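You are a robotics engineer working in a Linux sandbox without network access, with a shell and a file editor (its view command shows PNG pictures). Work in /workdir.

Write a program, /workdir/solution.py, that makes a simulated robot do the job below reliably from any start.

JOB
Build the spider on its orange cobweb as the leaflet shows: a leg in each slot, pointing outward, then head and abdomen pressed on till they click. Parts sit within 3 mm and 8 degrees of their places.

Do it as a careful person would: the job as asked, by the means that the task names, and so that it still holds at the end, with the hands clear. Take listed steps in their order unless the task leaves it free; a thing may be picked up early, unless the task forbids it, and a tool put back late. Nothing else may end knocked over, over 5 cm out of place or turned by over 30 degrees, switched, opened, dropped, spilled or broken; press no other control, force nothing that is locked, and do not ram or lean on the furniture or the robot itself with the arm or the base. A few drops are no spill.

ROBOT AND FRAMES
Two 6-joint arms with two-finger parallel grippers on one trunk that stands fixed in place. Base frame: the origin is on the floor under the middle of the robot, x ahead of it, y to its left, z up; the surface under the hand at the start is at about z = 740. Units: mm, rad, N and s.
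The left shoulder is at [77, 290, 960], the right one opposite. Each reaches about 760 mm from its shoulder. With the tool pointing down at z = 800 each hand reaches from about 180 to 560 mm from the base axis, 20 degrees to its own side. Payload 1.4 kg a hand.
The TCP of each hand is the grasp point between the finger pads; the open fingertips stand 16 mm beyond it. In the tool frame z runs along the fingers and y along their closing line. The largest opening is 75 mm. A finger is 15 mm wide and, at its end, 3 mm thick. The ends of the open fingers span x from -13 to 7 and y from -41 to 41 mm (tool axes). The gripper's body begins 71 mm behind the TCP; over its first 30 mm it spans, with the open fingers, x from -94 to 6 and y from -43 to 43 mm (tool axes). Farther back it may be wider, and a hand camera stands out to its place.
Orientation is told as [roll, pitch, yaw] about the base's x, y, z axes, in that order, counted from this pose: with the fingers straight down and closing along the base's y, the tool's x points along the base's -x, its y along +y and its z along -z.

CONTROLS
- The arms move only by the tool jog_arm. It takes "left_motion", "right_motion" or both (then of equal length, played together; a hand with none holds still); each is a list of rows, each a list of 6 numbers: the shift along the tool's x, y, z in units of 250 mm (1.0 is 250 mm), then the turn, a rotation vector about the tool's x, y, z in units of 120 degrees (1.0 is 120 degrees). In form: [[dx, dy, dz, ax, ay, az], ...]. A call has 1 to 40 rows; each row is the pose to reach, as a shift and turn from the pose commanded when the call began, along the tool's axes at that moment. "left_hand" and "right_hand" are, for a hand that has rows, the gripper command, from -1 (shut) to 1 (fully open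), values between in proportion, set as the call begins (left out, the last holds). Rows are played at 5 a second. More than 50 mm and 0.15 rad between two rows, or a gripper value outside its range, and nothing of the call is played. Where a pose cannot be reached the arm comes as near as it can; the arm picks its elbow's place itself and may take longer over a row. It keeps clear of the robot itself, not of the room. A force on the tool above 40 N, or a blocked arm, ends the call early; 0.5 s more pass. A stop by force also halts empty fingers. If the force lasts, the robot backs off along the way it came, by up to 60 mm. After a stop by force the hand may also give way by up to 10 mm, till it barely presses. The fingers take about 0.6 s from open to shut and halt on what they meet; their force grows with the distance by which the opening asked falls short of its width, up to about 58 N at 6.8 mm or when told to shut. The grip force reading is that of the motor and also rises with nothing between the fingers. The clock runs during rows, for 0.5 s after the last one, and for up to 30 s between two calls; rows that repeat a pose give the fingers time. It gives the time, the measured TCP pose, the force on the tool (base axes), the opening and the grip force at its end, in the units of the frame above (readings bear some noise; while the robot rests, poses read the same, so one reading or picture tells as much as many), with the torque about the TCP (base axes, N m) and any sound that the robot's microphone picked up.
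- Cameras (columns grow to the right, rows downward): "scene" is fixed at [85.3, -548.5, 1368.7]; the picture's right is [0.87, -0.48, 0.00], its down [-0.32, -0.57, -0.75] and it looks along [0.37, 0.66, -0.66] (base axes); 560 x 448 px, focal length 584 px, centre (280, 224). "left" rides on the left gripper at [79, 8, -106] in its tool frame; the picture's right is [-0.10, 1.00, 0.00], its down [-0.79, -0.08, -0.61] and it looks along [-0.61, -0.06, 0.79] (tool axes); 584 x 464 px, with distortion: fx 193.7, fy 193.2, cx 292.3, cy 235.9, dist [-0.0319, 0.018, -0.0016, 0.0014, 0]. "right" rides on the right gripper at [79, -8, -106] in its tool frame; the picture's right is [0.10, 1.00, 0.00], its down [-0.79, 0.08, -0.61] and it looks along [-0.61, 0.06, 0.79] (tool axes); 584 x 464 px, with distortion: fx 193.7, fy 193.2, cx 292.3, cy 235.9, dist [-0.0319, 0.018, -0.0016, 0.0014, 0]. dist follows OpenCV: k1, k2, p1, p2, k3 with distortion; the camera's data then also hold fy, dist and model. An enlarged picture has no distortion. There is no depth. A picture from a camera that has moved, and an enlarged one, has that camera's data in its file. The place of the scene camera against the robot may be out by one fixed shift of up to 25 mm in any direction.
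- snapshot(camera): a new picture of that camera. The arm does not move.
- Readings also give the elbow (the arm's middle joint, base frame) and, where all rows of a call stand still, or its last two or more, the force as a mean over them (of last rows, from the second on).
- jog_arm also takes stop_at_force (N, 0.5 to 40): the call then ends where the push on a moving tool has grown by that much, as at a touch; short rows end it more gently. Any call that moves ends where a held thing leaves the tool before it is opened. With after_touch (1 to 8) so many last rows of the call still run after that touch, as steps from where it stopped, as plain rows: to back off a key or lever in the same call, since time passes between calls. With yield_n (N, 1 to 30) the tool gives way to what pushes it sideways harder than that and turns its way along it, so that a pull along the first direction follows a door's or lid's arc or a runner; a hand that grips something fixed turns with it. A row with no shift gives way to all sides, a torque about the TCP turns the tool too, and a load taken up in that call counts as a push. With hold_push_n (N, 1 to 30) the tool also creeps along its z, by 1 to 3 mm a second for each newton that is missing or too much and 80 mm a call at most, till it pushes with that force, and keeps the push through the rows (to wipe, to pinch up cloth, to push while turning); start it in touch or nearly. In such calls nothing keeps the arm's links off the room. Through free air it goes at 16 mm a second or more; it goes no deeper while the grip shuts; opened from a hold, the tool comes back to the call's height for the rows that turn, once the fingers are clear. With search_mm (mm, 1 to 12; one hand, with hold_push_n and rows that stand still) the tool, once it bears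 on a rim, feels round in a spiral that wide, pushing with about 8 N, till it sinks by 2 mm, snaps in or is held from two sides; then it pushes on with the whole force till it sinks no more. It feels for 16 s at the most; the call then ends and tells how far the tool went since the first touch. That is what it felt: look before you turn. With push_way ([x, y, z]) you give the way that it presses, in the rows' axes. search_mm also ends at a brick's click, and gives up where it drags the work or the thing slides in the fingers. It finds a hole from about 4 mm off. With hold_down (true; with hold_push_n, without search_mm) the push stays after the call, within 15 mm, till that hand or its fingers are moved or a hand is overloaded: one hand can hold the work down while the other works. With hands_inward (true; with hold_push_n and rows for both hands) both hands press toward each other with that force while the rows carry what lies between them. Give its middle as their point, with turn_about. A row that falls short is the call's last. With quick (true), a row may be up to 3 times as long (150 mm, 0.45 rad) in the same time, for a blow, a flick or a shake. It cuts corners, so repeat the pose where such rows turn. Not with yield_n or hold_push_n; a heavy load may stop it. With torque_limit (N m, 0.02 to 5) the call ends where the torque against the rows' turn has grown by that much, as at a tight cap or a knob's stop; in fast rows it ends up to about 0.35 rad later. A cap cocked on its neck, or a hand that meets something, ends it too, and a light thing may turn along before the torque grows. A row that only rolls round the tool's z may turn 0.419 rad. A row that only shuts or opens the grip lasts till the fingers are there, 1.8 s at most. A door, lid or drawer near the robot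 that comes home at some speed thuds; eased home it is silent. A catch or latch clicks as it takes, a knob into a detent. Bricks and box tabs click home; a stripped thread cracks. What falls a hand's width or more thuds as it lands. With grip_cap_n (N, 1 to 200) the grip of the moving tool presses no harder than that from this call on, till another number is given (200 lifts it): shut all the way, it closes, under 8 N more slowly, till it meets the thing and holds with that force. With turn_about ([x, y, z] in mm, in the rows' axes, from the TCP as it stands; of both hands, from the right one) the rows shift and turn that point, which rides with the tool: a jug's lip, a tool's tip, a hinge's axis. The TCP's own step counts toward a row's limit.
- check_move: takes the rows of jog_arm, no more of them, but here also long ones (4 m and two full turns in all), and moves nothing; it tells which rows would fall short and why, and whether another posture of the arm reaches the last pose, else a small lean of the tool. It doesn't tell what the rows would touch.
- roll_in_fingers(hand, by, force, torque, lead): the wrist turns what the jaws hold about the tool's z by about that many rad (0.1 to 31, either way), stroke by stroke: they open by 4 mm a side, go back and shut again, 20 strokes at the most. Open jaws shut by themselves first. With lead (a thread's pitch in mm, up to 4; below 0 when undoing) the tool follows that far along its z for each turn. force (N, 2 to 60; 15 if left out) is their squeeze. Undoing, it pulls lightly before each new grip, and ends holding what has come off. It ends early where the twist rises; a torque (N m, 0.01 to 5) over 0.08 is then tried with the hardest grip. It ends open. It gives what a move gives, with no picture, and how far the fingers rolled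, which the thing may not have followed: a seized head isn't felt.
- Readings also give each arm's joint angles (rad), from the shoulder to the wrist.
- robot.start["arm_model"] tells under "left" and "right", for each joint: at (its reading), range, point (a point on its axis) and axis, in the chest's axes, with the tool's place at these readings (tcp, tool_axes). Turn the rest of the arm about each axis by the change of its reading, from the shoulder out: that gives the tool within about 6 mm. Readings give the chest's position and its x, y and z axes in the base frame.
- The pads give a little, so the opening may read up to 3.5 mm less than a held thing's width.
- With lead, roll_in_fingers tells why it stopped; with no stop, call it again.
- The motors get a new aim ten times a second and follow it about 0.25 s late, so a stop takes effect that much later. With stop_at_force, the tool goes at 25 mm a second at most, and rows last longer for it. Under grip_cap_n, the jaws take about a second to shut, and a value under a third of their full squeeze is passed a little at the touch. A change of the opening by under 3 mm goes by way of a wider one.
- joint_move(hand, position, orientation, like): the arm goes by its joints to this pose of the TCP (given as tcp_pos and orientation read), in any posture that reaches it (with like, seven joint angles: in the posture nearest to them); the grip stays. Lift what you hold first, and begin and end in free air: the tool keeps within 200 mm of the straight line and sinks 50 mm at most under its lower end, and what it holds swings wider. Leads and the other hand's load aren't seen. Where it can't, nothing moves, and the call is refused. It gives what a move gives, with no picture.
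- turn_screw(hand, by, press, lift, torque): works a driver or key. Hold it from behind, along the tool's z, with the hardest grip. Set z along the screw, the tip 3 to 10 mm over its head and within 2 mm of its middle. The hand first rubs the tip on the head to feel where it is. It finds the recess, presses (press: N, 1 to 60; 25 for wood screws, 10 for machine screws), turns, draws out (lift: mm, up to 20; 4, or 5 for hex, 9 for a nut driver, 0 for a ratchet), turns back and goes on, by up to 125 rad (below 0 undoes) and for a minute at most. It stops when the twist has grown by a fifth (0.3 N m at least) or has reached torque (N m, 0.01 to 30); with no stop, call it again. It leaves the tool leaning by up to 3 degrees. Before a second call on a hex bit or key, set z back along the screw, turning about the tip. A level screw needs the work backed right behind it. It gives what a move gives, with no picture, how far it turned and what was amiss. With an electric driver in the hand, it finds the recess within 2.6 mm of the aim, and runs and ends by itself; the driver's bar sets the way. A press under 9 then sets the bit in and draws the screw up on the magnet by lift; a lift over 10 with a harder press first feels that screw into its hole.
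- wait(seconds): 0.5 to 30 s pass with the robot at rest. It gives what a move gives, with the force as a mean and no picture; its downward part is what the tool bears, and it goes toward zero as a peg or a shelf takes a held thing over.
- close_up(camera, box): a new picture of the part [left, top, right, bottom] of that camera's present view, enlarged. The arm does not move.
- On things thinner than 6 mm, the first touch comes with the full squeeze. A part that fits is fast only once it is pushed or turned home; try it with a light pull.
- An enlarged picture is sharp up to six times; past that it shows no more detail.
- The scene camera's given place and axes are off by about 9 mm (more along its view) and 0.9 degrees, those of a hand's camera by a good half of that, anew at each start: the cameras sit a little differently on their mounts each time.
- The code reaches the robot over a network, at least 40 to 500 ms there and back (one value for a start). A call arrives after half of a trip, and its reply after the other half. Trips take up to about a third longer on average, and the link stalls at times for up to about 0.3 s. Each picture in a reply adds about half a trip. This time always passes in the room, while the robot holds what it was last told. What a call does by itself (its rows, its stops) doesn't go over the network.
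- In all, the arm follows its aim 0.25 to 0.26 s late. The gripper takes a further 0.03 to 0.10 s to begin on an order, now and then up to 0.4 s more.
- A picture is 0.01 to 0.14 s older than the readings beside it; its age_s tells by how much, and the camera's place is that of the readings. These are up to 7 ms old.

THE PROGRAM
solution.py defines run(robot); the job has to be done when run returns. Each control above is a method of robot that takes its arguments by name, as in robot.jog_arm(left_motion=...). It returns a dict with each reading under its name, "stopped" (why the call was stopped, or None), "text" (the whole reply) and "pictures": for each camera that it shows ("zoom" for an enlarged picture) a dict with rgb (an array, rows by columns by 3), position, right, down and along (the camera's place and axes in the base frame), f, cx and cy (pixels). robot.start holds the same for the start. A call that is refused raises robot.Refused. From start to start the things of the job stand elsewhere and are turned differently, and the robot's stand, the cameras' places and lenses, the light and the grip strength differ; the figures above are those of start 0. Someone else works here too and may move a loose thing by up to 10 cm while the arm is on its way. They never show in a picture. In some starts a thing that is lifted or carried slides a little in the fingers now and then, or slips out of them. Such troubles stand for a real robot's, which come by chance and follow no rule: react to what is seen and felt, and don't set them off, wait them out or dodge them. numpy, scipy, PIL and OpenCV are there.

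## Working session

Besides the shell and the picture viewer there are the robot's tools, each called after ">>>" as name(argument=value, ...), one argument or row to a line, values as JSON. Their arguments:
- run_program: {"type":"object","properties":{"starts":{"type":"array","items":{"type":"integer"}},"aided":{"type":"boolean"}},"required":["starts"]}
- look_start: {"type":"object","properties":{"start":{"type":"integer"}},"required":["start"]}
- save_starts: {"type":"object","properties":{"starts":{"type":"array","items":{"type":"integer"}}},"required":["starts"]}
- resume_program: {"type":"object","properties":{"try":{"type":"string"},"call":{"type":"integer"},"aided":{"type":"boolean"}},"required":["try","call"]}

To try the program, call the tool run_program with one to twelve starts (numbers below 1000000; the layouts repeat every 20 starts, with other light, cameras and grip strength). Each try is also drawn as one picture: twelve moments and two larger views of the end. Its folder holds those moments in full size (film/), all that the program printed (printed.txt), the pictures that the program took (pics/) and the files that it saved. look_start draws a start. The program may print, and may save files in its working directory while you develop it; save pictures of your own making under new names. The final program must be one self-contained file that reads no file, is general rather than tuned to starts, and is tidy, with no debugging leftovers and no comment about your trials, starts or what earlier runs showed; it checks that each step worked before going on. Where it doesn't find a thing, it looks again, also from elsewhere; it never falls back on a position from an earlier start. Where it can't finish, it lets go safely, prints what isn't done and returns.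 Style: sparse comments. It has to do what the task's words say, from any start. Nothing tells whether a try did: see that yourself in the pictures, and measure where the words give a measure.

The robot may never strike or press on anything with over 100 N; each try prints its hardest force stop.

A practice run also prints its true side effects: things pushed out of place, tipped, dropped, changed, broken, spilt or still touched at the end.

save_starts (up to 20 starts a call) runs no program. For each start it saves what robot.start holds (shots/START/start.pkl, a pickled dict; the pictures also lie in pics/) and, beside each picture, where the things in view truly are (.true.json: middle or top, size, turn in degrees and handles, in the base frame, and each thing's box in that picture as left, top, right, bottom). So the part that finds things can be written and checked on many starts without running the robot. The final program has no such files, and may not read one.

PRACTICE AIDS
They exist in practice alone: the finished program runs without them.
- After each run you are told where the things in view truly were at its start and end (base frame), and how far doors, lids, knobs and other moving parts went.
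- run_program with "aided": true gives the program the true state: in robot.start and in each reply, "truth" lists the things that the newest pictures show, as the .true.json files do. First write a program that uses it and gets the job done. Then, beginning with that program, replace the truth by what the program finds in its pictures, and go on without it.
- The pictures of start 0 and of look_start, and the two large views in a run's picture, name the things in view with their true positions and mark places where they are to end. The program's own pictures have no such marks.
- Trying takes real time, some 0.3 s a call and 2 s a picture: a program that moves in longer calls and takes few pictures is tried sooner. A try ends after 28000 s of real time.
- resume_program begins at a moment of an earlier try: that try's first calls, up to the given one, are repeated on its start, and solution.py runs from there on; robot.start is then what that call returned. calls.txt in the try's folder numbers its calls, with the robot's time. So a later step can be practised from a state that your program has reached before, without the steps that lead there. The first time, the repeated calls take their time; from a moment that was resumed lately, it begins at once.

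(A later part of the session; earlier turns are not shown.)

```bash
cd /workdir && ls runs/045_start119/pics | grep png | sed -n 1,140p | tr '\n' ' '; cat mont.py; cat src/i_build.py
```

```text
000_left.png 000_right.png 000_scene.png 003_zoom.png 004_left.png 005_zoom.png 006_zoom.png 007_zoom.png 012_zoom.png 013_right.png 015_zoom.png 017_zoom.png 021_zoom.png 025_zoom.png 028_zoom.png 030_left.png 031_zoom.png 032_zoom.png 036_zoom.png 040_zoom.png 047_zoom.png 053_zoom.png 057_zoom.png 062_zoom.png 064_zoom.png 067_zoom.png 072_zoom.png 076_zoom.png 081_zoom.png 086_zoom.png 094_zoom.png 099_zoom.png 103_zoom.png 110_zoom.png 119_zoom.png 123_zoom.png 126_zoom.png 128_zoom.png 135_zoom.png 140_zoom.png 143_zoom.png 147_zoom.png 149_zoom.png 151_zoom.png 158_zoom.png 163_zoom.png 166_zoom.png 169_zoom.png 171_zoom.png 173_zoom.png 180_zoom.png 183_zoom.png 187_zoom.png 190_zoom.png 192_zoom.png 194_zoom.png 201_zoom.png 204_zoom.png 207_zoom.png 211_zoom.png 213_zoom.png 215_zoom.png 222_zoom.png 226_zoom.png 229_zoom.png 232_zoom.png 234_zoom.png 237_zoom.png 245_zoom.png 250_zoom.png 253_zoom.png 256_zoom.png 258_zoom.png 260_zoom.png 267_zoom.png 271_zoom.png 274_zoom.png 278_zoom.png 280_zoom.png 282_zoom.png 290_zoom.png 292_zoom.png 293_left.png 297_zoom.png 298_right.png 301_zoom.png 305_zoom.png 307_zoom.png 308_zoom.png 311_zoom.png 313_zoom.png 321_zoom.png 324_zoom.png 329_zoom.png 337_left.png 338_zoom.png 339_zoom.png 340_zoom.png 342_zoom.png 343_zoom.png 346_right.png 347_zoom.png 348_zoom.png 349_zoom.png 350_zoom.png 351_zoom.png 355_left.png 356_zoom.png 357_zoom.png 358_zoom.png 359_zoom.png 360_zoom.png 361_zoom.png 364_right.png 365_zoom.png 366_zoom.png 367_zoom.png 368_zoom.png 372_left.png 373_zoom.png 374_zoom.png 375_zoom.png 376_zoom.png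 377_zoom.png 378_zoom.png 381_right.png 382_zoom.png 383_zoom.png 384_zoom.png 385_zoom.png 389_left.png 390_zoom.png 391_zoom.png 392_zoom.png 393_zoom.png 394_zoom.png 397_right.png 398_zoom.png 399_zoom.png 400_zoom.png import sys,cv2,numpy as np
out=sys.argv[1]; n=int(sys.argv[2]); fs=sys.argv[3:]
import os
sc=float(os.environ.get('SC',1))
ims=[cv2.imread(f) for f in fs]
H=max(i.shape[0] for i in ims);W=max(i.shape[1] for i in ims)
o=[]
for f,i in zip(fs,ims):
    c=np.zeros((H,W,3),np.uint8);c[:i.shape[0],:i.shape[1]]=i
    if sc!=1:c=cv2.resize(c,None,fx=sc,fy=sc,interpolation=cv2.INTER_AREA if sc<1 else cv2.INTER_CUBIC)
    cv2.putText(c,os.path.basename(f)[:-4],(3,14),0,0.5,(0,255,255),1);o.append(c)
while len(o)%n:o.append(0*o[0])
cv2.imwrite(out,np.vstack([np.hstack(o[i:i+n]) for i in range(0,len(o),n)]))


# ---------------------------------------------------------------- handling

SLOT_DEPTH = DISC - PLATE - TAB[0][2]
BERTH_DEPTH = RACK[1][2] - TAB[0][2]
PEG_DEPTH = PEG - NECK
NUDGES = np.array([(0, 0), (0, 0), (-1, 0), (1, 0), (0, 0), (0, 1), (0, -1), (-2, 0), (2, 0)])
SKINS = {"head": HEAD, "abdomen": ABDOMEN}
ALONG_PADS = np.array([1, 0, 1, 0, 1, 0])


class Hold:
    """A thing in a hand, with its pose in the tool's axes. It is due if it was taken to be passed on or pressed on."""

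    def __init__(self, arm, name, T):
        self.arm, self.name, self.T = arm, name, T
        self.slot, self.due, self.sure, self.tries = None, False, False, 0

    @property
    def place(self):
        return self.arm.tool @ self.T

    @property
    def overturned(self):
        return self.name in PARTS and self.T[2, 2] > 0

    @property
    def ray(self):
        """The camera's line of sight to it, in its own axes."""
        return unit(15 * EZ - (inv(self.T) @ self.arm.mount)[:3, 3])

    def sideways(self, mm):
        cov = np.diag(spread(0.1, 0.1) ** 2)
        cov[:3, :3] += mm ** 2 * (np.eye(3) - np.outer(self.ray, self.ray))
        return cov

    def doubt(self, mm, deg):
        """It can slide along the pads and turn about their closing line; a round part also about its own axis."""
        across = np.outer(self.T[1, :3], self.T[1, :3])
        cov = np.zeros((6, 6))
        cov[:3, :3] = mm ** 2 * (np.eye(3) - across) + 0.5 ** 2 * across
        cov[3:, 3:] = (deg ** 2 * (across + 3 * np.outer(EZ, EZ)) + 0.5 ** 2 * np.eye(3)) * DEG ** 2
        return cov


def between_pads(arm, T, G):
    """Pose in the hand of a leg seen at T, once the pads have squared it up to the grasp G."""
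    return inv(twist(untwist(inv(T @ G) @ arm.tool) * ALONG_PADS)) @ inv(G)


class Handler(Planner):
    def __init__(self, robot):
        super().__init__(robot)
        self.hold, self.view = None, None

    def over_web(self):
        """Points of all that stands on the stand or is held, in the stand's axes."""
        X = [apply(LEG_SEATS[s], LEG_BULK) for s in self.filled] + [apply(SEATS[n], SKINS[n]) for n in self.fitted]
        if self.hold:
            X.append(apply(inv(self.things["web"]) @ self.hold.place, SKINS.get(self.hold.name, LEG_BULK)))
        return np.vstack(X + [np.zeros((0, 3))])

    def see(self, arm, name, at, radius, mm, chart=True):
        """Takes a picture and tells where the charted thing is in it, expecting it within mm."""
        self.view = arm.picture(at, radius)
        T = inv(arm.camera) @ self.things[name]
        if name in PARTS and askew(self.things[name]):
            r = settle_part(self.view, name, [T], spread((10, 10, 3), (8, 8, 15)), mm)
        elif name in PARTS:
            r = settle_part(self.view, name, spun(T), spread((10, 10, 0.6), (0.7, 0.7, 15)), mm)
        elif name == "stray":
            r = search(self.view, leg_model, T, spread(3, 2), mm)
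        else:
            model = rack_model(self.racked[name]) if name in RACKS else screened(web_and_slots, self.over_web())
            r = search(self.view, model, T, spread(8, 1.5), mm, enough=0.7)
            if r.share < 0.4:
                r = search(self.view, model, T, spread(16, 3), 35, (0, -5, 5), 3, 0.6)
        say(name, '%.2f %d' % (r.share, r.hits), untwist(inv(T) @ r.T) / spread(1, 1))
        # The web's pattern repeats, so one that has been shifted is looked for anew.
        moved = name == "web" and norm((inv(T) @ r.T)[:2, 3]) > max(mm, 15)
        if moved or r.share < (0.3 if name in RACKS else 0.4):
            if name not in RACKS:
                del self.things[name]
            raise Trouble(f"the {name} is not where it was")
        if chart and name in Chart.MARKS:
            self.chart.sighted(arm, name, r)
        elif chart:
            self.chart.put(name, arm.camera @ r.T)
        return arm.camera @ r.T

    def leg_shows(self, arm, T):
        dark = colour_at(self.view, inv(arm.camera) @ T, LEG_SPINE[8:], lambda c: ramp(bright(c), 130, 100))
        say('leg shows', len(dark), dark.mean() if len(dark) else 0)
        return len(dark) < 5 or dark.mean() > 0.5

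    def in_hand(self, model, sigma, mm):
        """Fits the held thing in the last picture."""
        arm = self.hold.arm
        T = inv(arm.mount) @ self.hold.T
        r = search(self.view, model, T, sigma, mm)
        say('in hand', '%.2f %d' % (r.share, r.hits), untwist(inv(T) @ r.T) / spread(1, 1), arm.width)
        r.T = arm.mount @ r.T
        return r

    def check_part(self, least):
        """Looks how the held head or abdomen sits, and takes up a change that is greater than least."""
        hold = self.hold
        self.view = hold.arm.picture(apply(hold.place, 15 * EZ), 45)
        r = self.in_hand(lambda eye: MODELS[hold.name](eye, "any"), hold.doubt(3, 2.5), 6)
        if r.share < 0.45:
            r = self.in_hand(lambda eye: MODELS[hold.name](eye, "any"), hold.doubt(8, 10), 14)
        if r.share > 0.45 and norm(untwist(inv(hold.T) @ r.T) / spread(1, 2)) > least:
            hold.T = r.T

    def clasp(self, arm, name, G):
        arm.grip(0)
        if not -4 < arm.width - girth(name, G) < 3:
            raise Trouble(f"the grip on the {name} reads {arm.width:.0f} mm")
        arm.clasped = arm.width

    def take_leg(self, arm, rack, y, G):
        berth = pose(y * EY)
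        leg = self.things[rack] @ berth
        arm.travel(leg @ G, 26)
        arm.hover(leg @ G, 50)
        leg = self.see(arm, rack, apply(leg, (8, -y / 3, 22)), 85, 14) @ berth
        if not self.leg_shows(arm, leg):
            self.racked[rack].remove(y)
            raise Trouble("a leg is missing from its rack")
        arm.lower(shifted(leg @ G, 36 * EZ), leg @ G)
        self.clasp(arm, "leg", G)
        leg = self.see(arm, rack, apply(leg, (8, 0, 22)), 60, 4) @ berth
        self.racked[rack].remove(y)
        self.hold = Hold(arm, "leg", between_pads(arm, leg, G))
        self.hold.sure = True
        say('held', untwist(G @ self.hold.T) / spread(1, 1), arm.width)
        arm.rise(26)

    def take(self, arm, name, G):
        T = self.things[name]
        radius = 100 if name == "web" else 50
        arm.travel(T @ G, min(girth(name, G) + 16, 75))
        arm.hover(T @ G, 65 if name == "web" else 50)
        seen = self.see(arm, name, apply(T, 15 * EZ), radius, 20)
        if abs(heading(inv(T) @ seen)) > 12 * DEG or norm((seen - T)[:2, 3]) > 28:
            raise Trouble(f"the {name} stands otherwise than charted")
        T = seen
        del self.things[name]
        arm.lower(shifted(T @ G, 36 * EZ), T @ G)
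        self.clasp(arm, name, G)
        if name == "web":
            self.things[name] = T
            T = self.see(arm, name, apply(T, 15 * EZ), radius, 5)
            return inv(arm.tool) @ T
        self.hold = Hold(arm, name, inv(arm.tool) @ T)
        self.hold.T[1, 3] = 0
        arm.rise(50)
        self.check_part(0)
        say('held', untwist(G @ self.hold.T) / spread(1, 1), arm.width)
        return self.hold.T

    def set_down(self, arm, name, held, goal, opening):
        if name == "web":
            arm.move(shifted(arm.aim, 7 * EZ), shifted(goal @ inv(held), 7 * EZ), step=10)
        else:
            arm.travel(goal @ inv(held))
            arm.move(arm.eased(shifted(goal @ inv(held), 36 * EZ), 0.04), shifted(goal @ inv(held), 9 * EZ), step=10)
        for _ in range(3):
            arm.press(4, 8)
            if arm.load > 3.5:
                break
        say('set down', fmt(arm.tool @ held), arm.load, arm.width)
        if not -15 < (arm.tool @ held - goal)[2, 3] < (30 if name == "stray" else 12):
            arm.shunned.append(goal @ inv(held))
            raise Trouble(f"the {name} did not come to rest on the table")
        self.chart.put(name, arm.tool @ held)
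        self.leave(arm, opening)

    def leave(self, arm, opening):
        self.hold = None
        arm.let_go(opening)
        arm.rise(48)

    def carry(self, name, goal):
        take = self.merit(name, self.things[name], self.space(name, extra=[self.legs_on(self.things["web"])]), 16)
        merit = self.merit(name, goal, self.space(name), 12, take)
        if merit.max() < 0.1:
            raise Trouble(f"found no way to move the {name}")
        arm, G = self.best(name, merit)
        say('CARRY', name, arm.name, fmt(self.things[name]), fmt(goal), '%.0f' % (lean_of(G) / DEG))
        self.make_way(arm)
        held = self.take(arm, name, G)
        self.things.pop(name, None)
        self.set_down(arm, name, held, goal, girth(name, G) + 12)
        self.see(arm, name, apply(self.things[name], 15 * EZ), 100 if name == "web" else 50, 8)

    def put_aside(self):
        """Sets the held thing down on a free place, from which it can be taken afresh."""
        hold, web = self.hold, self.things["web"]
        name, here = hold.name if hold.name in PARTS else "stray", hold.place
        opening = girth(hold.name, inv(hold.T)) + 12
        edgewise = name == "stray" and abs(hold.T[1, 1]) > 0.7
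        if hold.overturned:
            here, wanted = levelled(here @ UPSET[name]) @ UPSET[name], 1.0
        elif name in PARTS:
            web = self.stand_place() if self.worth(web) < FAIR else web
            here, wanted = levelled(here), self.seat_merit(name, web)
        else:
            # A leg held by its flat sides is let go leaning, so that it keels over.
            leaning = facing(0) @ rot(EX * 25 * DEG) @ hold.T[:3, :3]
            R = leaning if edgewise else rot(EX * np.pi / 2 * -np.sign(hold.T[2, 1]))
            here = pose((330, here[1, 3], TABLE - (LEG_BULK @ R[2]).min()), R)
            wanted, opening = (1.0, 60) if edgewise else (1.0 * PASSABLE, opening)
        take = np.zeros((2, len(GRASPS[name])))
        nearest = np.argmin([norm(untwist(hold.T @ G) / spread(10, 10)) for G in GRASPS[name]])
        take[self.arms.index(hold.arm), nearest] = 1
        self.setbacks += 1
        goal = self.parking(name, here, take, np.maximum(wanted, 0.2), web)
        say('ASIDE', name, fmt(goal), edgewise)
        self.make_way(hold.arm)
        self.set_down(hold.arm, name, hold.T, goal, opening)
        if edgewise or (name in PARTS and name in self.fallen):
            del self.things[name]

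    def lay_down(self):
        arm = self.hold.arm
        for _ in range(6):
            arm.press(4, 20)
            if arm.load > 3.5:
                break
        self.leave(arm, 60)

    def insert(self, base, seat, depth):
        """Brings the held thing down over its seat on base till it has entered."""
        def goal(gap, nudge=(0, 0)):
            return shifted(T @ seat @ pose((*nudge, 0)), (depth + gap) * EZ) @ inv(hold.T)

        def miss(nudge):
            return norm(apply(inv(T @ seat) @ hold.place, TAB[0][2] * EZ * leg)[:2] - nudge)

        def height():
            return (inv(T @ seat) @ hold.place)[2, 3]

        hold, T, clicks = self.hold, self.things[base], self.link.clicks
        arm, leg = hold.arm, hold.name == "leg"
        arm.travel(goal(0))
        if not leg:
            self.check_part(2.5)
        T = self.see(arm, base, apply(T @ seat, (0, 0, 20)), 110, 20)
        if leg:
            r = self.in_hand(tab_model, hold.sideways(1.0), 2.5)
            if r.share > 0.6 + 0.1 * min(norm((r.T - hold.T)[:3, 3]), 2.5):
                hold.T = r.T
        arm.lower(arm.eased(goal(50)), arm.eased(goal(28)))
        T = self.see(arm, base, apply(hold.place, (0, 0, 8 if leg else -10)), 65 if leg else 80, 8)
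        arm.lower(goal(6), step=6)
        ray = hold.ray
        for k, nudge in enumerate(NUDGES @ rot(EZ * np.arctan2(ray[1], ray[0]))[:2, :2].T):
            T = self.see(arm, base, apply(hold.place, (0, 0, 8 if leg else 0)), 50 if leg else 70, 4)
            if miss((0, 0)) > 8:
                raise Trouble(f"the {hold.name} is not over its seat")
            for _ in range(4):
                arm.move(goal(3, nudge), step=4)
                if miss(nudge) < 0.9:
                    break
            say('aimed', nudge, untwist(inv(T @ seat) @ hold.place) / spread(1, 1))
            arm.press(4, 11 if leg else 8)
            touch = height()
            say('DOWN', untwist(inv(T @ seat) @ hold.place) / spread(1, 1), arm.reading("contact_force"), self.link.clicks > clicks)
            if base == "web":
                self.chart.loosen(base, 3, 2)
            if touch > depth + 8:
                raise Trouble(f"something is in the way of the {hold.name}")
            if (2 < touch < depth - 2) if leg else self.link.clicks == clicks and touch < depth + 2:
< truncated lines 289-354 >
...@ seat, T):
                self.legs_in(base).append(key)
                return True
        self.things["stray"] = T
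        return True

    def take_stray(self):
        T, space = self.things["stray"], self.space("stray", above=PLATE + 1)
        merit = self.merit("stray", T, space, 12, 1.0 * (lean_of(T @ GRASPS["stray"]) < 42 * DEG))
        if merit.max() < 0.05:
            del self.things["stray"]
            raise Lost("found no way to take the fallen leg")
        arm, G = self.best("stray", merit + (merit > 0.25) * ((STRAY_WAYS == "hip") + 0.6 * PASSABLE))
        way = STRAY_WAYS[np.argmin(np.abs(GRASPS["stray"] - G).sum((1, 2)))]
        out = self.way_out(T @ G, space)
        say('STRAY', arm.name, way, '%.2f' % merit.max(), lean_of(T @ G) / DEG, out)
        self.make_way(arm)
        arm.travel(backed(T @ G, 50), 20)
        arm.lower(arm.eased(backed(T @ G, 50), 0.04))
        T = self.see(arm, "stray", apply(T, LEG_MIDDLE), 60, 10)
        del self.things["stray"]
        arm.lower(backed(T @ G, 36), backed(T @ G, -1.5))
        say('reached', untwist(inv(T @ G) @ arm.tool) / spread(1, 1), arm.load)
        self.clasp(arm, "stray", G)
        self.hold = Hold(arm, "leg" if way == "hip" else "stray", between_pads(arm, T, G))
        self.hold.due = way == arm.name
        arm.move(shifted(arm.aim, out), step=6)
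        arm.rise(40)

    def hand_over(self):
        """The other hand takes the leg by its hip."""
        hold, giver = self.hold, self.hold.arm
        taker, side = self.arms[giver is self.arms[0]], giver.side
        seats = np.array([self.things[base] @ seat for base, _, seat in self.homes()])
        slots = np.array([base == "web" for base, _, _ in self.homes()])
        merit = self.ease(seats[:, None] @ GRASPS["leg"])[self.arms.index(taker)] * (0.3 + 0.7 * slots[:, None])
        G = GRASPS["leg"][np.argmax(merit.max(0))]
        giver.move(giver.overhead(giver.aim), between_hands(side) @ inv(hold.T))
        self.view = giver.picture(apply(hold.place, LEG_MIDDLE), 55)
        r = self.in_hand(leg_model, spread(3, 4), 8)
        if r.share > 0.4:
            hold.T = r.T
        leg, shots = hold.place, []
        for across in (-105, 0):
            taker.move(leg @ G @ pose((0, across * side, -60)), opening=40)
            shots.append((taker.picture(apply(leg, LEG_MIDDLE), 65), taker.camera))
        view, camera = shots[0]
        T = camera @ search(view, leg_model, inv(camera) @ leg, spread(2, 1), 10, keep=3).T
        r = fit_shots(shots, leg_model, T, (1.5, 0.7))
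        say('taker sees', '%.2f' % r.share, untwist(inv(leg) @ r.T) / spread(1, 1))
        if r.share > 0.35 and norm(apply(inv(leg) @ r.T, HIP) - HIP) < 10:
            leg = r.T
        taker.move(backed(leg @ G, 36), leg @ G, step=8)
        self.clasp(taker, "leg", G)
        self.hold = Hold(taker, "leg", between_pads(taker, leg, G))
        say('held', untwist(G @ self.hold.T) / spread(1, 1), taker.width)
        giver.grip(25)
        giver.move(backed(giver.aim, 50), step=10)
        self.look_over()

    def look_over(self):
        """The other hand's camera sees from the side how the leg sits between the fingers."""
        hold, arm = self.hold, self.hold.arm
        other = self.arms[arm is self.arms[0]]
        leg = between_hands(other.side)
        arm.move(arm.overhead(arm.aim), leg @ inv(hold.T))
        other.move(backed(leg @ BY_SHIN[other.side < 0][2], 55), opening=75)
        view, tool = other.picture(apply(hold.place, (28, 0, 42)), 75), inv(other.camera) @ arm.tool
        side = np.sign(inv(tool)[1, 3])
        finger = search(view, finger_side(arm.width, side), tool, spread(4, 1.5), 16, keep=3)
        guesses = [finger.T @ pose(R=rot(EY * turn * DEG)) @ hold.T for turn in (0, -10, 10)]
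        sigma = spread((10, 2, 10), (1, 8, 1))
        r = max((search(view, leg_ends, T, sigma, 24, keep=3) for T in guesses), key=lambda r: r.hits)
        squared = r.T @ twist(untwist(inv(r.T) @ finger.T @ hold.T) * ALONG_PADS) @ inv(hold.T)
        finger = fit(view, finger_side(arm.width, side), squared, spread((4, 0.01, 4), (0.01, 3, 0.01)))
        say('SIDE', '%.2f %.2f' % (finger.share, r.share), untwist(inv(hold.T) @ inv(finger.T) @ r.T) / spread(1, 1))
        if finger.share > 0.35 and r.share > 0.4:
            hold.T = inv(finger.T) @ r.T
        hold.sure = True
        other.park()

    def take_fallen(self, name):
        merit = self.merit(name, self.things[name], self.space(name), 16)
        if merit.max() < 0.1:
            del self.things[name]
            raise Lost(f"found no way to take the fallen {name}")
        arm, G = self.best(name, merit)
        say('FALLEN', name, arm.name, fmt(self.things[name]), '%.2f %.0f' % (merit.max(), lean_of(G) / DEG))
        self.make_way(arm)
        self.take(arm, name, G)

    def turn_over(self):
        """The other hand takes the overturned head or abdomen from the far side."""
        hold, giver, name = self.hold, self.hold.arm, self.hold.name
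        taker, G = self.arms[giver is self.arms[0]], GRASPS[name]
        gap = cKDTree(apply(inv(hold.T), hand_bulk(giver.width))).query(hand_at(G, girth(name, G)))[0].min(1)
        G = G[(lean_of(G) < 21 * DEG) & (gap > 9)]
        offers = np.array(spun(pose((380, 0, 970), rot(EX * 105 * DEG * giver.side))))
        room = np.minimum(giver.room(offers @ inv(hold.T))[:, None], taker.room(backed(offers[:, None] @ G, 40)))
        i, j = np.unravel_index(np.argmax(room), room.shape)
        say('TURN', i, lean_of(G[j]) / DEG, room.max())
        giver.move(giver.overhead(giver.aim), offers[i] @ inv(hold.T))
        T, W = hold.place, hold.place @ G[j]
        taker.move(backed(W, 60), opening=75)
        self.view = taker.picture(apply(T, 15 * EZ), 55)
        r = settle_part(self.view, name, spun(inv(taker.camera) @ T), spread(5, 12), 20)
        say('taker sees', '%.2f %d' % (r.share, r.hits), untwist(inv(T) @ taker.camera @ r.T) / spread(1, 1))
        if r.hits < 50:
            raise Trouble(f"the other hand does not see the {name}")
        seen = taker.camera @ r.T
        W = shifted(W, apply(seen, 15 * EZ) - apply(T, 15 * EZ))
        taker.move(backed(W, 36), W, step=8)
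        self.clasp(taker, name, G[j])
        self.hold = Hold(taker, name, inv(taker.tool) @ seen)
        giver.grip(75)
        giver.move(backed(giver.aim, 60), step=10)
        giver.park()
        self.check_part(0)


def between_hands(side):
    """Where a leg is held up, with its flat side to the arm on that side."""
    R = rot(EZ * -10 * side * DEG) @ rot(EY * -15 * DEG) @ rot(EX * 50 * side * DEG)
    return pose((415, 30 * side, 915), R) @ pose(-LEG_MIDDLE)


def at_home(seat, T):
    return np.linalg.norm(apply(inv(seat) @ T, LEG_SPINE) - LEG_SPINE, axis=1).max() < 3.5


# ---------------------------------------------------------------- the job

class Builder(Retriever):
    def __init__(self, robot):
        super().__init__(robot)
        self.arranged_at, self.inspected, self.unfound = None, False, 0

    def acquaint(self):
        """Lets each arm see its own rack and the web from where it will work."""
        for arm in self.arms[::-1]:
            self.make_way(arm)
            rack = max(RACKS, key=lambda n: self.things[n][1, 3] * arm.side)
            for name, W in ((rack, self.things[rack] @ pose((10, 0, 115), facing(0))),
                            ("web", pose(self.things["web"][:3, 3] + [-15, 0, 125], facing(-arm.side * 70 * DEG)))):
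                arm.move(arm.overhead(arm.aim), arm.eased(W))
                self.see(arm, name, self.things[name][:3, 3] + 15 * EZ, 105, 30)
        self.survey(PARTS)
        self.area = self.extent()
        say(*[n + fmt(T) for n, T in self.things.items()])

    def arrange(self):
        """Moves the stand to where the arms reach all of it, clearing its way first."""
        goal = self.stand_place()
        if goal is not self.things["web"]:
            for name in PARTS:
                if self.in_lane(name, goal):
                    self.carry(name, self.aside(name, goal))
            self.carry("web", goal)
        self.arranged_at = self.setbacks

    def fetch_leg(self):
        _, slot, rack, y, arm, G = min(self.leg_plan(self.things["web"]), key=lambda step: step[1])
        say('LEG', arm.name, y, slot, '%.2f %.0f' % (_, lean_of(G) / DEG))
        self.make_way(arm)
        self.take_leg(arm, rack, y, G)
        self.hold.slot = slot

    def fit_leg(self):
        """Into its slot; failing that into another slot, a berth of a rack, or onto the table."""
        hold, arm, homes = self.hold, self.hold.arm, self.homes()
        if not hold.sure:
            self.look_over()
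        hold.sure = False
        seats = np.array([self.things[base] @ seat for base, _, seat in homes])
        ease = self.ease(seats @ inv(hold.T))[self.arms.index(arm)]
        rank = [e + (base == "web") * (hold.tries < 3) * ((e > FAIR) + 2 * (key == hold.slot and e > 0.15))
                for e, (base, key, _) in zip(ease, homes)]
        if ease.max() < 0.1:
            return self.put_aside()
        base, key, seat = homes[int(np.argmax(rank))]
        say('INTO', base, key)
        self.setbacks += base != "web"
        self.insert(base, seat, SLOT_DEPTH if base == "web" else BERTH_DEPTH)
        self.legs_in(base).append(key)
        self.leave(arm, 14)
        leg = self.see(arm, base, apply(self.things[base] @ seat, (15, 0, 30)), 70, 5) @ seat
        if not self.leg_shows(arm, leg):
            self.legs_in(base).remove(key)
            raise Trouble("the leg did not stay where it was put")

    def inspect(self):
        """Looks the legs over before the head shuts them in."""
        self.count_legs(self.tour(VANTAGES[:1])[::2])
        self.inspected = True

    def fetch_part(self, name):
        web = self.things["web"]
        seat = self.seat_merit(name, web)
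        if seat.max() < 0.15:
            raise Trouble(f"the seat of the {name} is out of reach")
        merit = self.merit(name, self.things[name], self.space(name), 16, seat)
        if merit.max() < min(FAIR, 0.7 * seat.max()):
            return self.carry(name, self.aside(name, web))
        arm, G = self.best(name, merit)
        say('PART', name, arm.name, '%.2f %.0f' % (merit.max(), lean_of(G) / DEG))
        self.make_way(arm)
        self.take(arm, name, G)
        self.hold.due = True

    def fit_part(self):
        name, arm, clicks = self.hold.name, self.hold.arm, self.link.clicks
        if self.ease(self.things["web"] @ SEATS[name] @ inv(self.hold.T)[None])[self.arms.index(arm)] < 0.1:
            return self.put_aside()
        try:
            self.insert("web", SEATS[name], PEG_DEPTH)
            for force in (18, 24, 30):
                if self.link.clicks == clicks:
                    arm.press(force, 6)
                    say('PRESS', force, untwist(inv(self.things["web"] @ SEATS[name]) @ self.hold.place) / spread(1, 1), arm.reading("contact_force"), self.link.clicks > clicks)
        except Trouble:
            if self.link.clicks == clicks:
                raise
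        if self.link.clicks == clicks:
            raise Trouble(f"the {name} did not click")
        self.fitted.append(name)
        self.fallen.discard(name)
        self.leave(arm, girth(name, inv(self.hold.T)) + 6)
        T = self.see(arm, "web", apply(self.things["web"] @ SEATS[name], (0, 0, 0)), 80, 5) @ SEATS[name]
        T = inv(arm.camera) @ T
        r = search(self.view, MODELS[name], T, spread(3, 4), 5)
        say('CHECK', '%.2f' % r.share, untwist(inv(T) @ r.T) / spread(1, 1))
        if r.share < 0.25:
            self.fitted.remove(name)
            raise Trouble(f"the {name} did not stay on the stand")

    def undone(self):
        legs = [f"{8 - len(self.filled)} of the legs"] if len(self.filled) < 8 else []
        return legs + [n for n in PARTS if n not in self.fitted]

    def place_held(self):
        hold = self.hold
        hold.tries += 1
        self.make_way(hold.arm)
        if hold.name == "leg" and hold.tries <= 3:
            self.fit_leg()
        elif hold.overturned and hold.tries <= 2:
            self.turn_over()
        elif not hold.due or hold.tries > 2:
            self.put_aside()
        elif hold.name == "stray":
            self.hand_over()
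        else:
            self.fit_part()

    def step(self):
        self.survey(["web", *RACKS])
        if self.area is None:
            return self.acquaint()
        loose = [n for n in PARTS if n not in self.fitted]
        self.survey([n for n in loose if not (self.hold and self.hold.name == n)])
        if self.hold:
            return self.place_held()
        for name in loose:
            if askew(self.things[name]):
                return self.take_fallen(name)
        if "stray" in self.things:
            return self.take_stray()
        racked = any(self.racked.values())
        if self.lost() > self.unfound * racked:
            self.unfound = 0 if self.hunt_leg() else self.lost()
            if self.unfound:
                raise Lost("could not find a leg that is missing")
        elif self.arranged_at is None or (self.arranged_at < self.setbacks and self.worth(self.things["web"]) < FAIR):
            self.arrange()
        elif racked:
            self.fetch_leg()
        elif not self.inspected:
            self.inspect()
        else:
            self.fetch_part(loose[0])

    def recover(self):
        """Opens any hand that is not meant to hold something, and lifts both clear."""
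        if self.hold and (self.hold.arm.emptied or self.hold.arm.clasped is None):
            say('DROPPED', self.hold.name)
            self.fallen.add(self.hold.name)
            self.hold = None
        for arm in self.arms:
            if not (self.hold and self.hold.arm is arm):
                arm.clasped = None
                if arm.reading("gripper_force") > 15:
                    arm.let_go(arm.width + 8)
            if arm.tool[2, 3] < CRUISE - 10:
                arm.move(arm.overhead(arm.aim), step=10)

    def attempt(self, action):
        try:
            action()
            return True
        except Exception as trouble:
            print("Setback:", trouble)
            say('TROUBLE', trouble, '' if isinstance(trouble, Trouble) else _tb.format_exc())
            self.setbacks += 4 if isinstance(trouble, Lost) else 1
            if action != self.recover and not self.attempt(self.recover):
                self.attempt(self.recover)
            return False

    def build(self):
        for _ in range(100):
            if not self.undone() or self.setbacks > 18:
                break
            self.attempt(self.step)
        for _ in range(3):
            if self.hold and "web" in self.things:
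                self.attempt(self.put_aside)
        if self.hold:
            self.attempt(self.lay_down)
        for arm in self.arms:
            self.attempt(arm.park)
```

```bash
cd /workdir && P=runs/045_start119/pics; SC=0.55 python3 mont.py m1.png 4 $P/292_zoom.png $P/297_zoom.png $P/301_zoom.png $P/305_zoom.png $P/307_zoom.png $P/308_zoom.png $P/311_zoom.png $P/313_zoom.png $P/321_zoom.png $P/324_zoom.png $P/329_zoom.png $P/337_left.png; cat src/f_arm.py
```

```text
# ---------------------------------------------------------------- one arm with its camera

ROW = np.r_[np.full(3, 250.0), np.full(3, 120 * DEG)]
CRUISE = TABLE + 140


class Trouble(Exception):
    """A step did not go as it should."""


class Lost(Trouble):
    """A thing was not found, even after looking from everywhere."""


class Link:
    """The robot, with its latest readings and a count of the clicks heard."""

    def __init__(self, robot):
        self.robot, self.readings, self.clicks = robot, dict(robot.start), 0

    def call(self, control, **arguments):
        try:
            reply = getattr(self.robot, control)(**arguments)
        except self.robot.Refused as refusal:
            raise Trouble(f"{control} was refused: {refusal}") from refusal
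        self.readings.update(reply)
        self.clicks += any(word in str(reply.get("heard")) for word in ("snap", "click"))
        return reply


class Arm:
    def __init__(self, link, name):
        start = link.readings
        self.link, self.name, self.side = link, name, 1 if name == "left" else -1
        self.chain = Chain(start["arm_model"][name], np.array(start["chest position"], float))
        self.offsets, self.gain, self.calibrated = np.zeros(6), np.ones(3), False
        self.lens = View(start["pictures"][name])
        self.mount = inv(self.read) @ camera_pose(start["pictures"][name])
        self.command, self.doubt = self.read, 0.25
        self.clasped, self.shunned = None, []

    def reading(self, key):
        return np.array(self.link.readings[f"{self.name}_{key}"], float)

    @property
    def read(self):
        return pose(self.reading("tcp_pos"), Rotation.from_euler("xyz", self.reading("orientation")).as_matrix() @ DOWN)

    @property
    def tool(self):
        return self.chain.offset_by(self.read, self.offsets)

    @property
    def aim(self):
        return self.chain.offset_by(self.command, self.offsets)

    @property
    def camera(self):
        return self.tool @ self.mount

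    @property
    def width(self):
        return float(self.reading("width"))

    @property
    def load(self):
        return max(0.0, float(self.reading("contact_force")[2]))

    @property
    def emptied(self):
        return self.clasped is not None and self.width < self.clasped - 3

    def room(self, T):
        room = self.chain.room(T, self.offsets)
        for S in self.shunned:
            near = np.linalg.norm(T[..., :2, 3] - S[:2, 3], axis=-1) < 25
            alike = (T[..., :3, :3] * S[:3, :3]).sum((-1, -2)) > 2.96
            room = np.where(near & alike, np.minimum(room, 0.04), room)
        return room

    def eased(self, T, room=0.1):
        """T, tipped as little as needed to be within easy reach."""
        axis = rot(EZ * self.chain.solve(T)[0][0])[:, 1]
        tips = [pose(T[:3, 3], rot(axis * a * DEG) @ T[:3, :3]) for a in sorted(range(-40, 41, 2), key=abs)]
        return tips[int(np.argmax(np.minimum(self.room(np.array(tips)), room)))]

    def line(self, A, B, step):
        """Poses from A to B: straight, but drawn in where that would overstretch the arm."""
        (a, b), ends = self.chain.solve(np.array([A, B]))
        n = int(max(1, np.ceil(norm(B[:3, 3] - A[:3, 3]) / step), np.ceil(np.abs(b - a)[[0, 4, 5]].sum() / 0.11),
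                    np.ceil(abs((b - a)[1:4].sum()) / 0.06)))
        path = []
        for t in np.arange(1, n + 1) / n:
            T = pose(A[:3, 3] + t * (B[:3, 3] - A[:3, 3]), self.chain.tool(a + t * (b - a))[:3, :3])
            q, reach = self.chain.solve(T)
            lack = min(0.12, ends[0] + t * (ends[1] - ends[0])) - reach
            path.append(shifted(T, -105 * max(0.0, lack) * rot(EZ * q[0])[:, 0]))
        return path

    def play(self, poses, opening=None, **options):
        goal, poses = poses[-1], [self.chain.offset_by(T, -self.offsets) for T in poses]
        options[self.name + "_motion"] = [(untwist(inv(self.command) @ T) / ROW).tolist() for T in poses]
        if opening is not None:
            options[self.name + "_hand"], self.clasped = float(np.clip(opening / 37.5 - 1, -1, 1)), None
        reply = self.link.call("jog_arm", **options)
        lag = untwist(inv(poses[-1]) @ self.read)
        # The commanded pose is not reported, so it is kept track of here.
        if "push_way" in options and not reply["stopped"]:
            way = np.array(options["push_way"])
            self.command, self.doubt = poses[-1] @ pose(way * (lag[:3] @ way + 2 + 0.42 * self.load)), 0.5
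        elif reply["stopped"] or norm(lag / spread(7, 2.5)) > 1:
            self.command, self.doubt = self.read, 0.5
        else:
            self.command, self.doubt = poses[-1] @ twist(self.doubt * lag), max(0.25, 0.75 * self.doubt)
        if self.emptied:
            raise Trouble(f"the {self.name} hand lost what it held")
        if reply["stopped"] or ("push_way" not in options and norm(lag / spread(16, 6)) > 1):
            self.shunned.append(goal)
            raise Trouble(f"the {self.name} arm fell short: {reply['stopped'] or 'out of reach'}")

    def move(self, *goals, step=25.0, opening=None):
        """Goes through the goals in free air."""
        path = [self.aim]
        for T in goals:
            path += self.line(path[-1], T, step)
        for k in range(1, len(path), 39):
            piece = path[k:k + 39]
            self.play(piece + piece[-1:], opening)
            opening = None

    def press(self, force, rows):
        """Sinks till it bears on something with that force."""
        self.play([self.aim] * rows, hold_push_n=force, push_way=(self.aim[:3, :3].T @ -EZ).tolist())

    def let_go(self, opening):
        """Stops pressing, then opens."""
        self.play([shifted(self.tool, 0.25 * self.load * EZ)] * 2)
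        self.grip(opening)

    def rise(self, mm):
        self.move(shifted(self.aim, min(mm, 25) * EZ), self.eased(shifted(self.aim, mm * EZ), 0.08), step=8)

    def overhead(self, T):
        return self.eased(shifted(T, EZ * max(0.0, CRUISE - T[2, 3])))

    def travel(self, T, opening=None):
        """Up and across to above T."""
        if opening is not None and abs(opening - self.width) < 1:
            opening = None
        self.move(self.overhead(self.aim), self.overhead(T), opening=opening)

    def lower(self, *goals, step=10.0):
        self.move(*goals, step=step)
        if self.load > 12 and self.tool[2, 3] > goals[-1][2, 3] + 4:
            raise Trouble(f"the {self.name} hand met something on its way down")

    def hover(self, T, height):
        self.lower(self.eased(shifted(T, height * EZ)), step=12)

    def park(self):
        T = pose((250, 390 * self.side, 960), facing(0))
        if norm(self.tool[:3, 3] - T[:3, 3]) > 60:
            self.move(self.overhead(self.aim), self.eased(T), step=35)

    def vantage(self, target, offset):
        """A pose with the camera about offset from target, and target clear of the fingers."""
        for back in range(0, 300, 15):
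            eye = target + offset - back * EX
            yaw = 0.6 * np.arctan2(*(eye - self.chain.base)[1::-1])
            ahead = (target - eye) @ rot(EZ * yaw)
            R = facing(yaw, np.arctan2(ahead[0], -ahead[2]) - 9 * DEG)
            T = pose(eye - R @ self.mount[:3, 3], R)
            if self.room(T) > 0.08:
                break
        return T

    def grip(self, opening):
        self.play([self.aim] * 4, opening)

    def picture(self, at=None, radius=0.0, masked=True):
        """The whole view, or an enlargement round the point at."""
        if at is None:
            pic = self.link.call("snapshot", camera=self.name)["pictures"][self.name]
        else:
            p = apply(inv(self.camera), at)
            size = np.array([self.lens.w, self.lens.h])
            half = size / 2 * np.clip(2 * radius * self.lens.f[0] * norm(p) / max(p[2], 20) ** 2 / size[1], 1 / 6, 0.9)
            middle = np.clip(self.lens.project(p), half + 1, size - half - 1)
            box = [int(round(v)) for v in np.r_[middle - half, middle + half]]
            pic = self.link.call("close_up", camera=self.name, box=box)["pictures"]["zoom"]
        view = View(pic, self.gain)
        if masked:
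            view.mask = self.own_shape(view)
        return view

    def own_shape(self, view):
        mask = np.zeros((view.h, view.w), np.uint8)
        finger = np.stack([FINGER_NEAR, FINGER_NEAR * [1, 0, 1], FINGER_FAR], 1)
        pieces = [V for i in range(3) for V in both_fingers(finger[i:i + 2].reshape(-1, 3), self.width + 0.6)]
        for V in pieces + [lattice((-94, 8), (-58, 58), (-60, -104)), lattice((-80, -8), (-34, 34), (-100, -135))]:
            uv = np.clip(view.project(apply(inv(self.mount), V)), -3000, 3000)
            cv2.fillConvexPoly(mask, cv2.convexHull(np.round(uv).astype(np.int32)), 1)
        return cv2.dilate(mask, np.ones((5, 5), np.uint8))

    def calibrate(self):
        """Finds where the camera really sits from the outline of the open fingers."""
        view = self.picture(apply(self.tool, (7, 0, -4)), 47, masked=False)
        model, T, way = finger_model(self.width), inv(self.mount), unit(self.mount[:3, 3])
        guesses = [search(view, model, T @ pose(d * way), spread(8, 0.4), 16, keep=3).T for d in (-12, -6, 0, 6, 12)]
        r = max((fit(view, model, S, spread(6, 0.4), T) for S in guesses), key=lambda r: r.hits)
        if r.share > 0.55:
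            self.mount, self.calibrated = inv(r.T), True


class Chart:
    """Where things stand. Sightings of the web and the racks also teach the arms their joint offsets."""

    MARKS = ("web", "rack0", "rack1")

    def __init__(self, arms):
        self.arms, self.things = arms, {}
        self.cov = np.diag(np.r_[np.tile(np.array([0.8, 1.5, 2, 2.5, 2, 3]) * DEG, 2), np.ones(9)] ** 2)

    def index(self, name):
        return 12 + 3 * self.MARKS.index(name) + np.arange(3)

    def put(self, name, T):
        self.things[name] = T if name == "stray" or (name in MODELS and askew(T)) else levelled(T)
        if name in self.MARKS:
            self.loosen(name, 60, 20)

    def loosen(self, name, mm, deg):
        k = self.index(name)
        self.cov[k, k] += spread(mm, deg)[[0, 1, 5]] ** 2

    def sighted(self, arm, name, r):
        seen = arm.camera @ r.T
        if name not in self.things:
            self.put(name, seen)

        def gap(A, B):
            return np.r_[A[:3, 3] - B[:3, 3], rotvec(A[:3, :3] @ B[:3, :3].T)]

        joints = 6 * self.arms.index(arm) + np.arange(6)
        self.cov[joints, joints] += (0.12 * DEG) ** 2
        H = np.zeros((6, len(self.cov)))
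        for k, dq in zip(joints, np.eye(6) * 1e-4):
            H[:, k] = gap(seen, arm.chain.offset_by(arm.read, arm.offsets + dq) @ arm.mount @ r.T) / 1e-4
        H[[0, 1, 5], self.index(name)] = 1
        turn, lever = np.kron(np.eye(2), seen[:3, :3]), np.eye(6)
        lever[:3, 3:] = np.cross(np.eye(3), seen[:3, 3] - arm.tool[:3, 3]).T
        noise = turn @ r.cov @ turn.T + lever @ np.diag(spread(1.2, 0.3) ** 2) @ lever.T
        surprise = gap(seen, self.things[name])
        if name == "web" and surprise @ np.linalg.solve(H @ self.cov @ H.T + noise, surprise) > 30:
            self.loosen(name, 30, 10)
        K = self.cov @ H.T @ np.linalg.inv(H @ self.cov @ H.T + noise)
        x = K @ surprise
        self.cov = self.cov - K @ H @ self.cov
        for k, a in enumerate(self.arms):
            a.offsets = a.offsets + x[6 * k:6 * k + 6]
        for mark in set(self.MARKS) & set(self.things):
            T, d = self.things[mark], x[self.index(mark)]
            self.things[mark] = flat(T[0, 3] + d[0], T[1, 3] + d[1], heading(T) + d[2])
```

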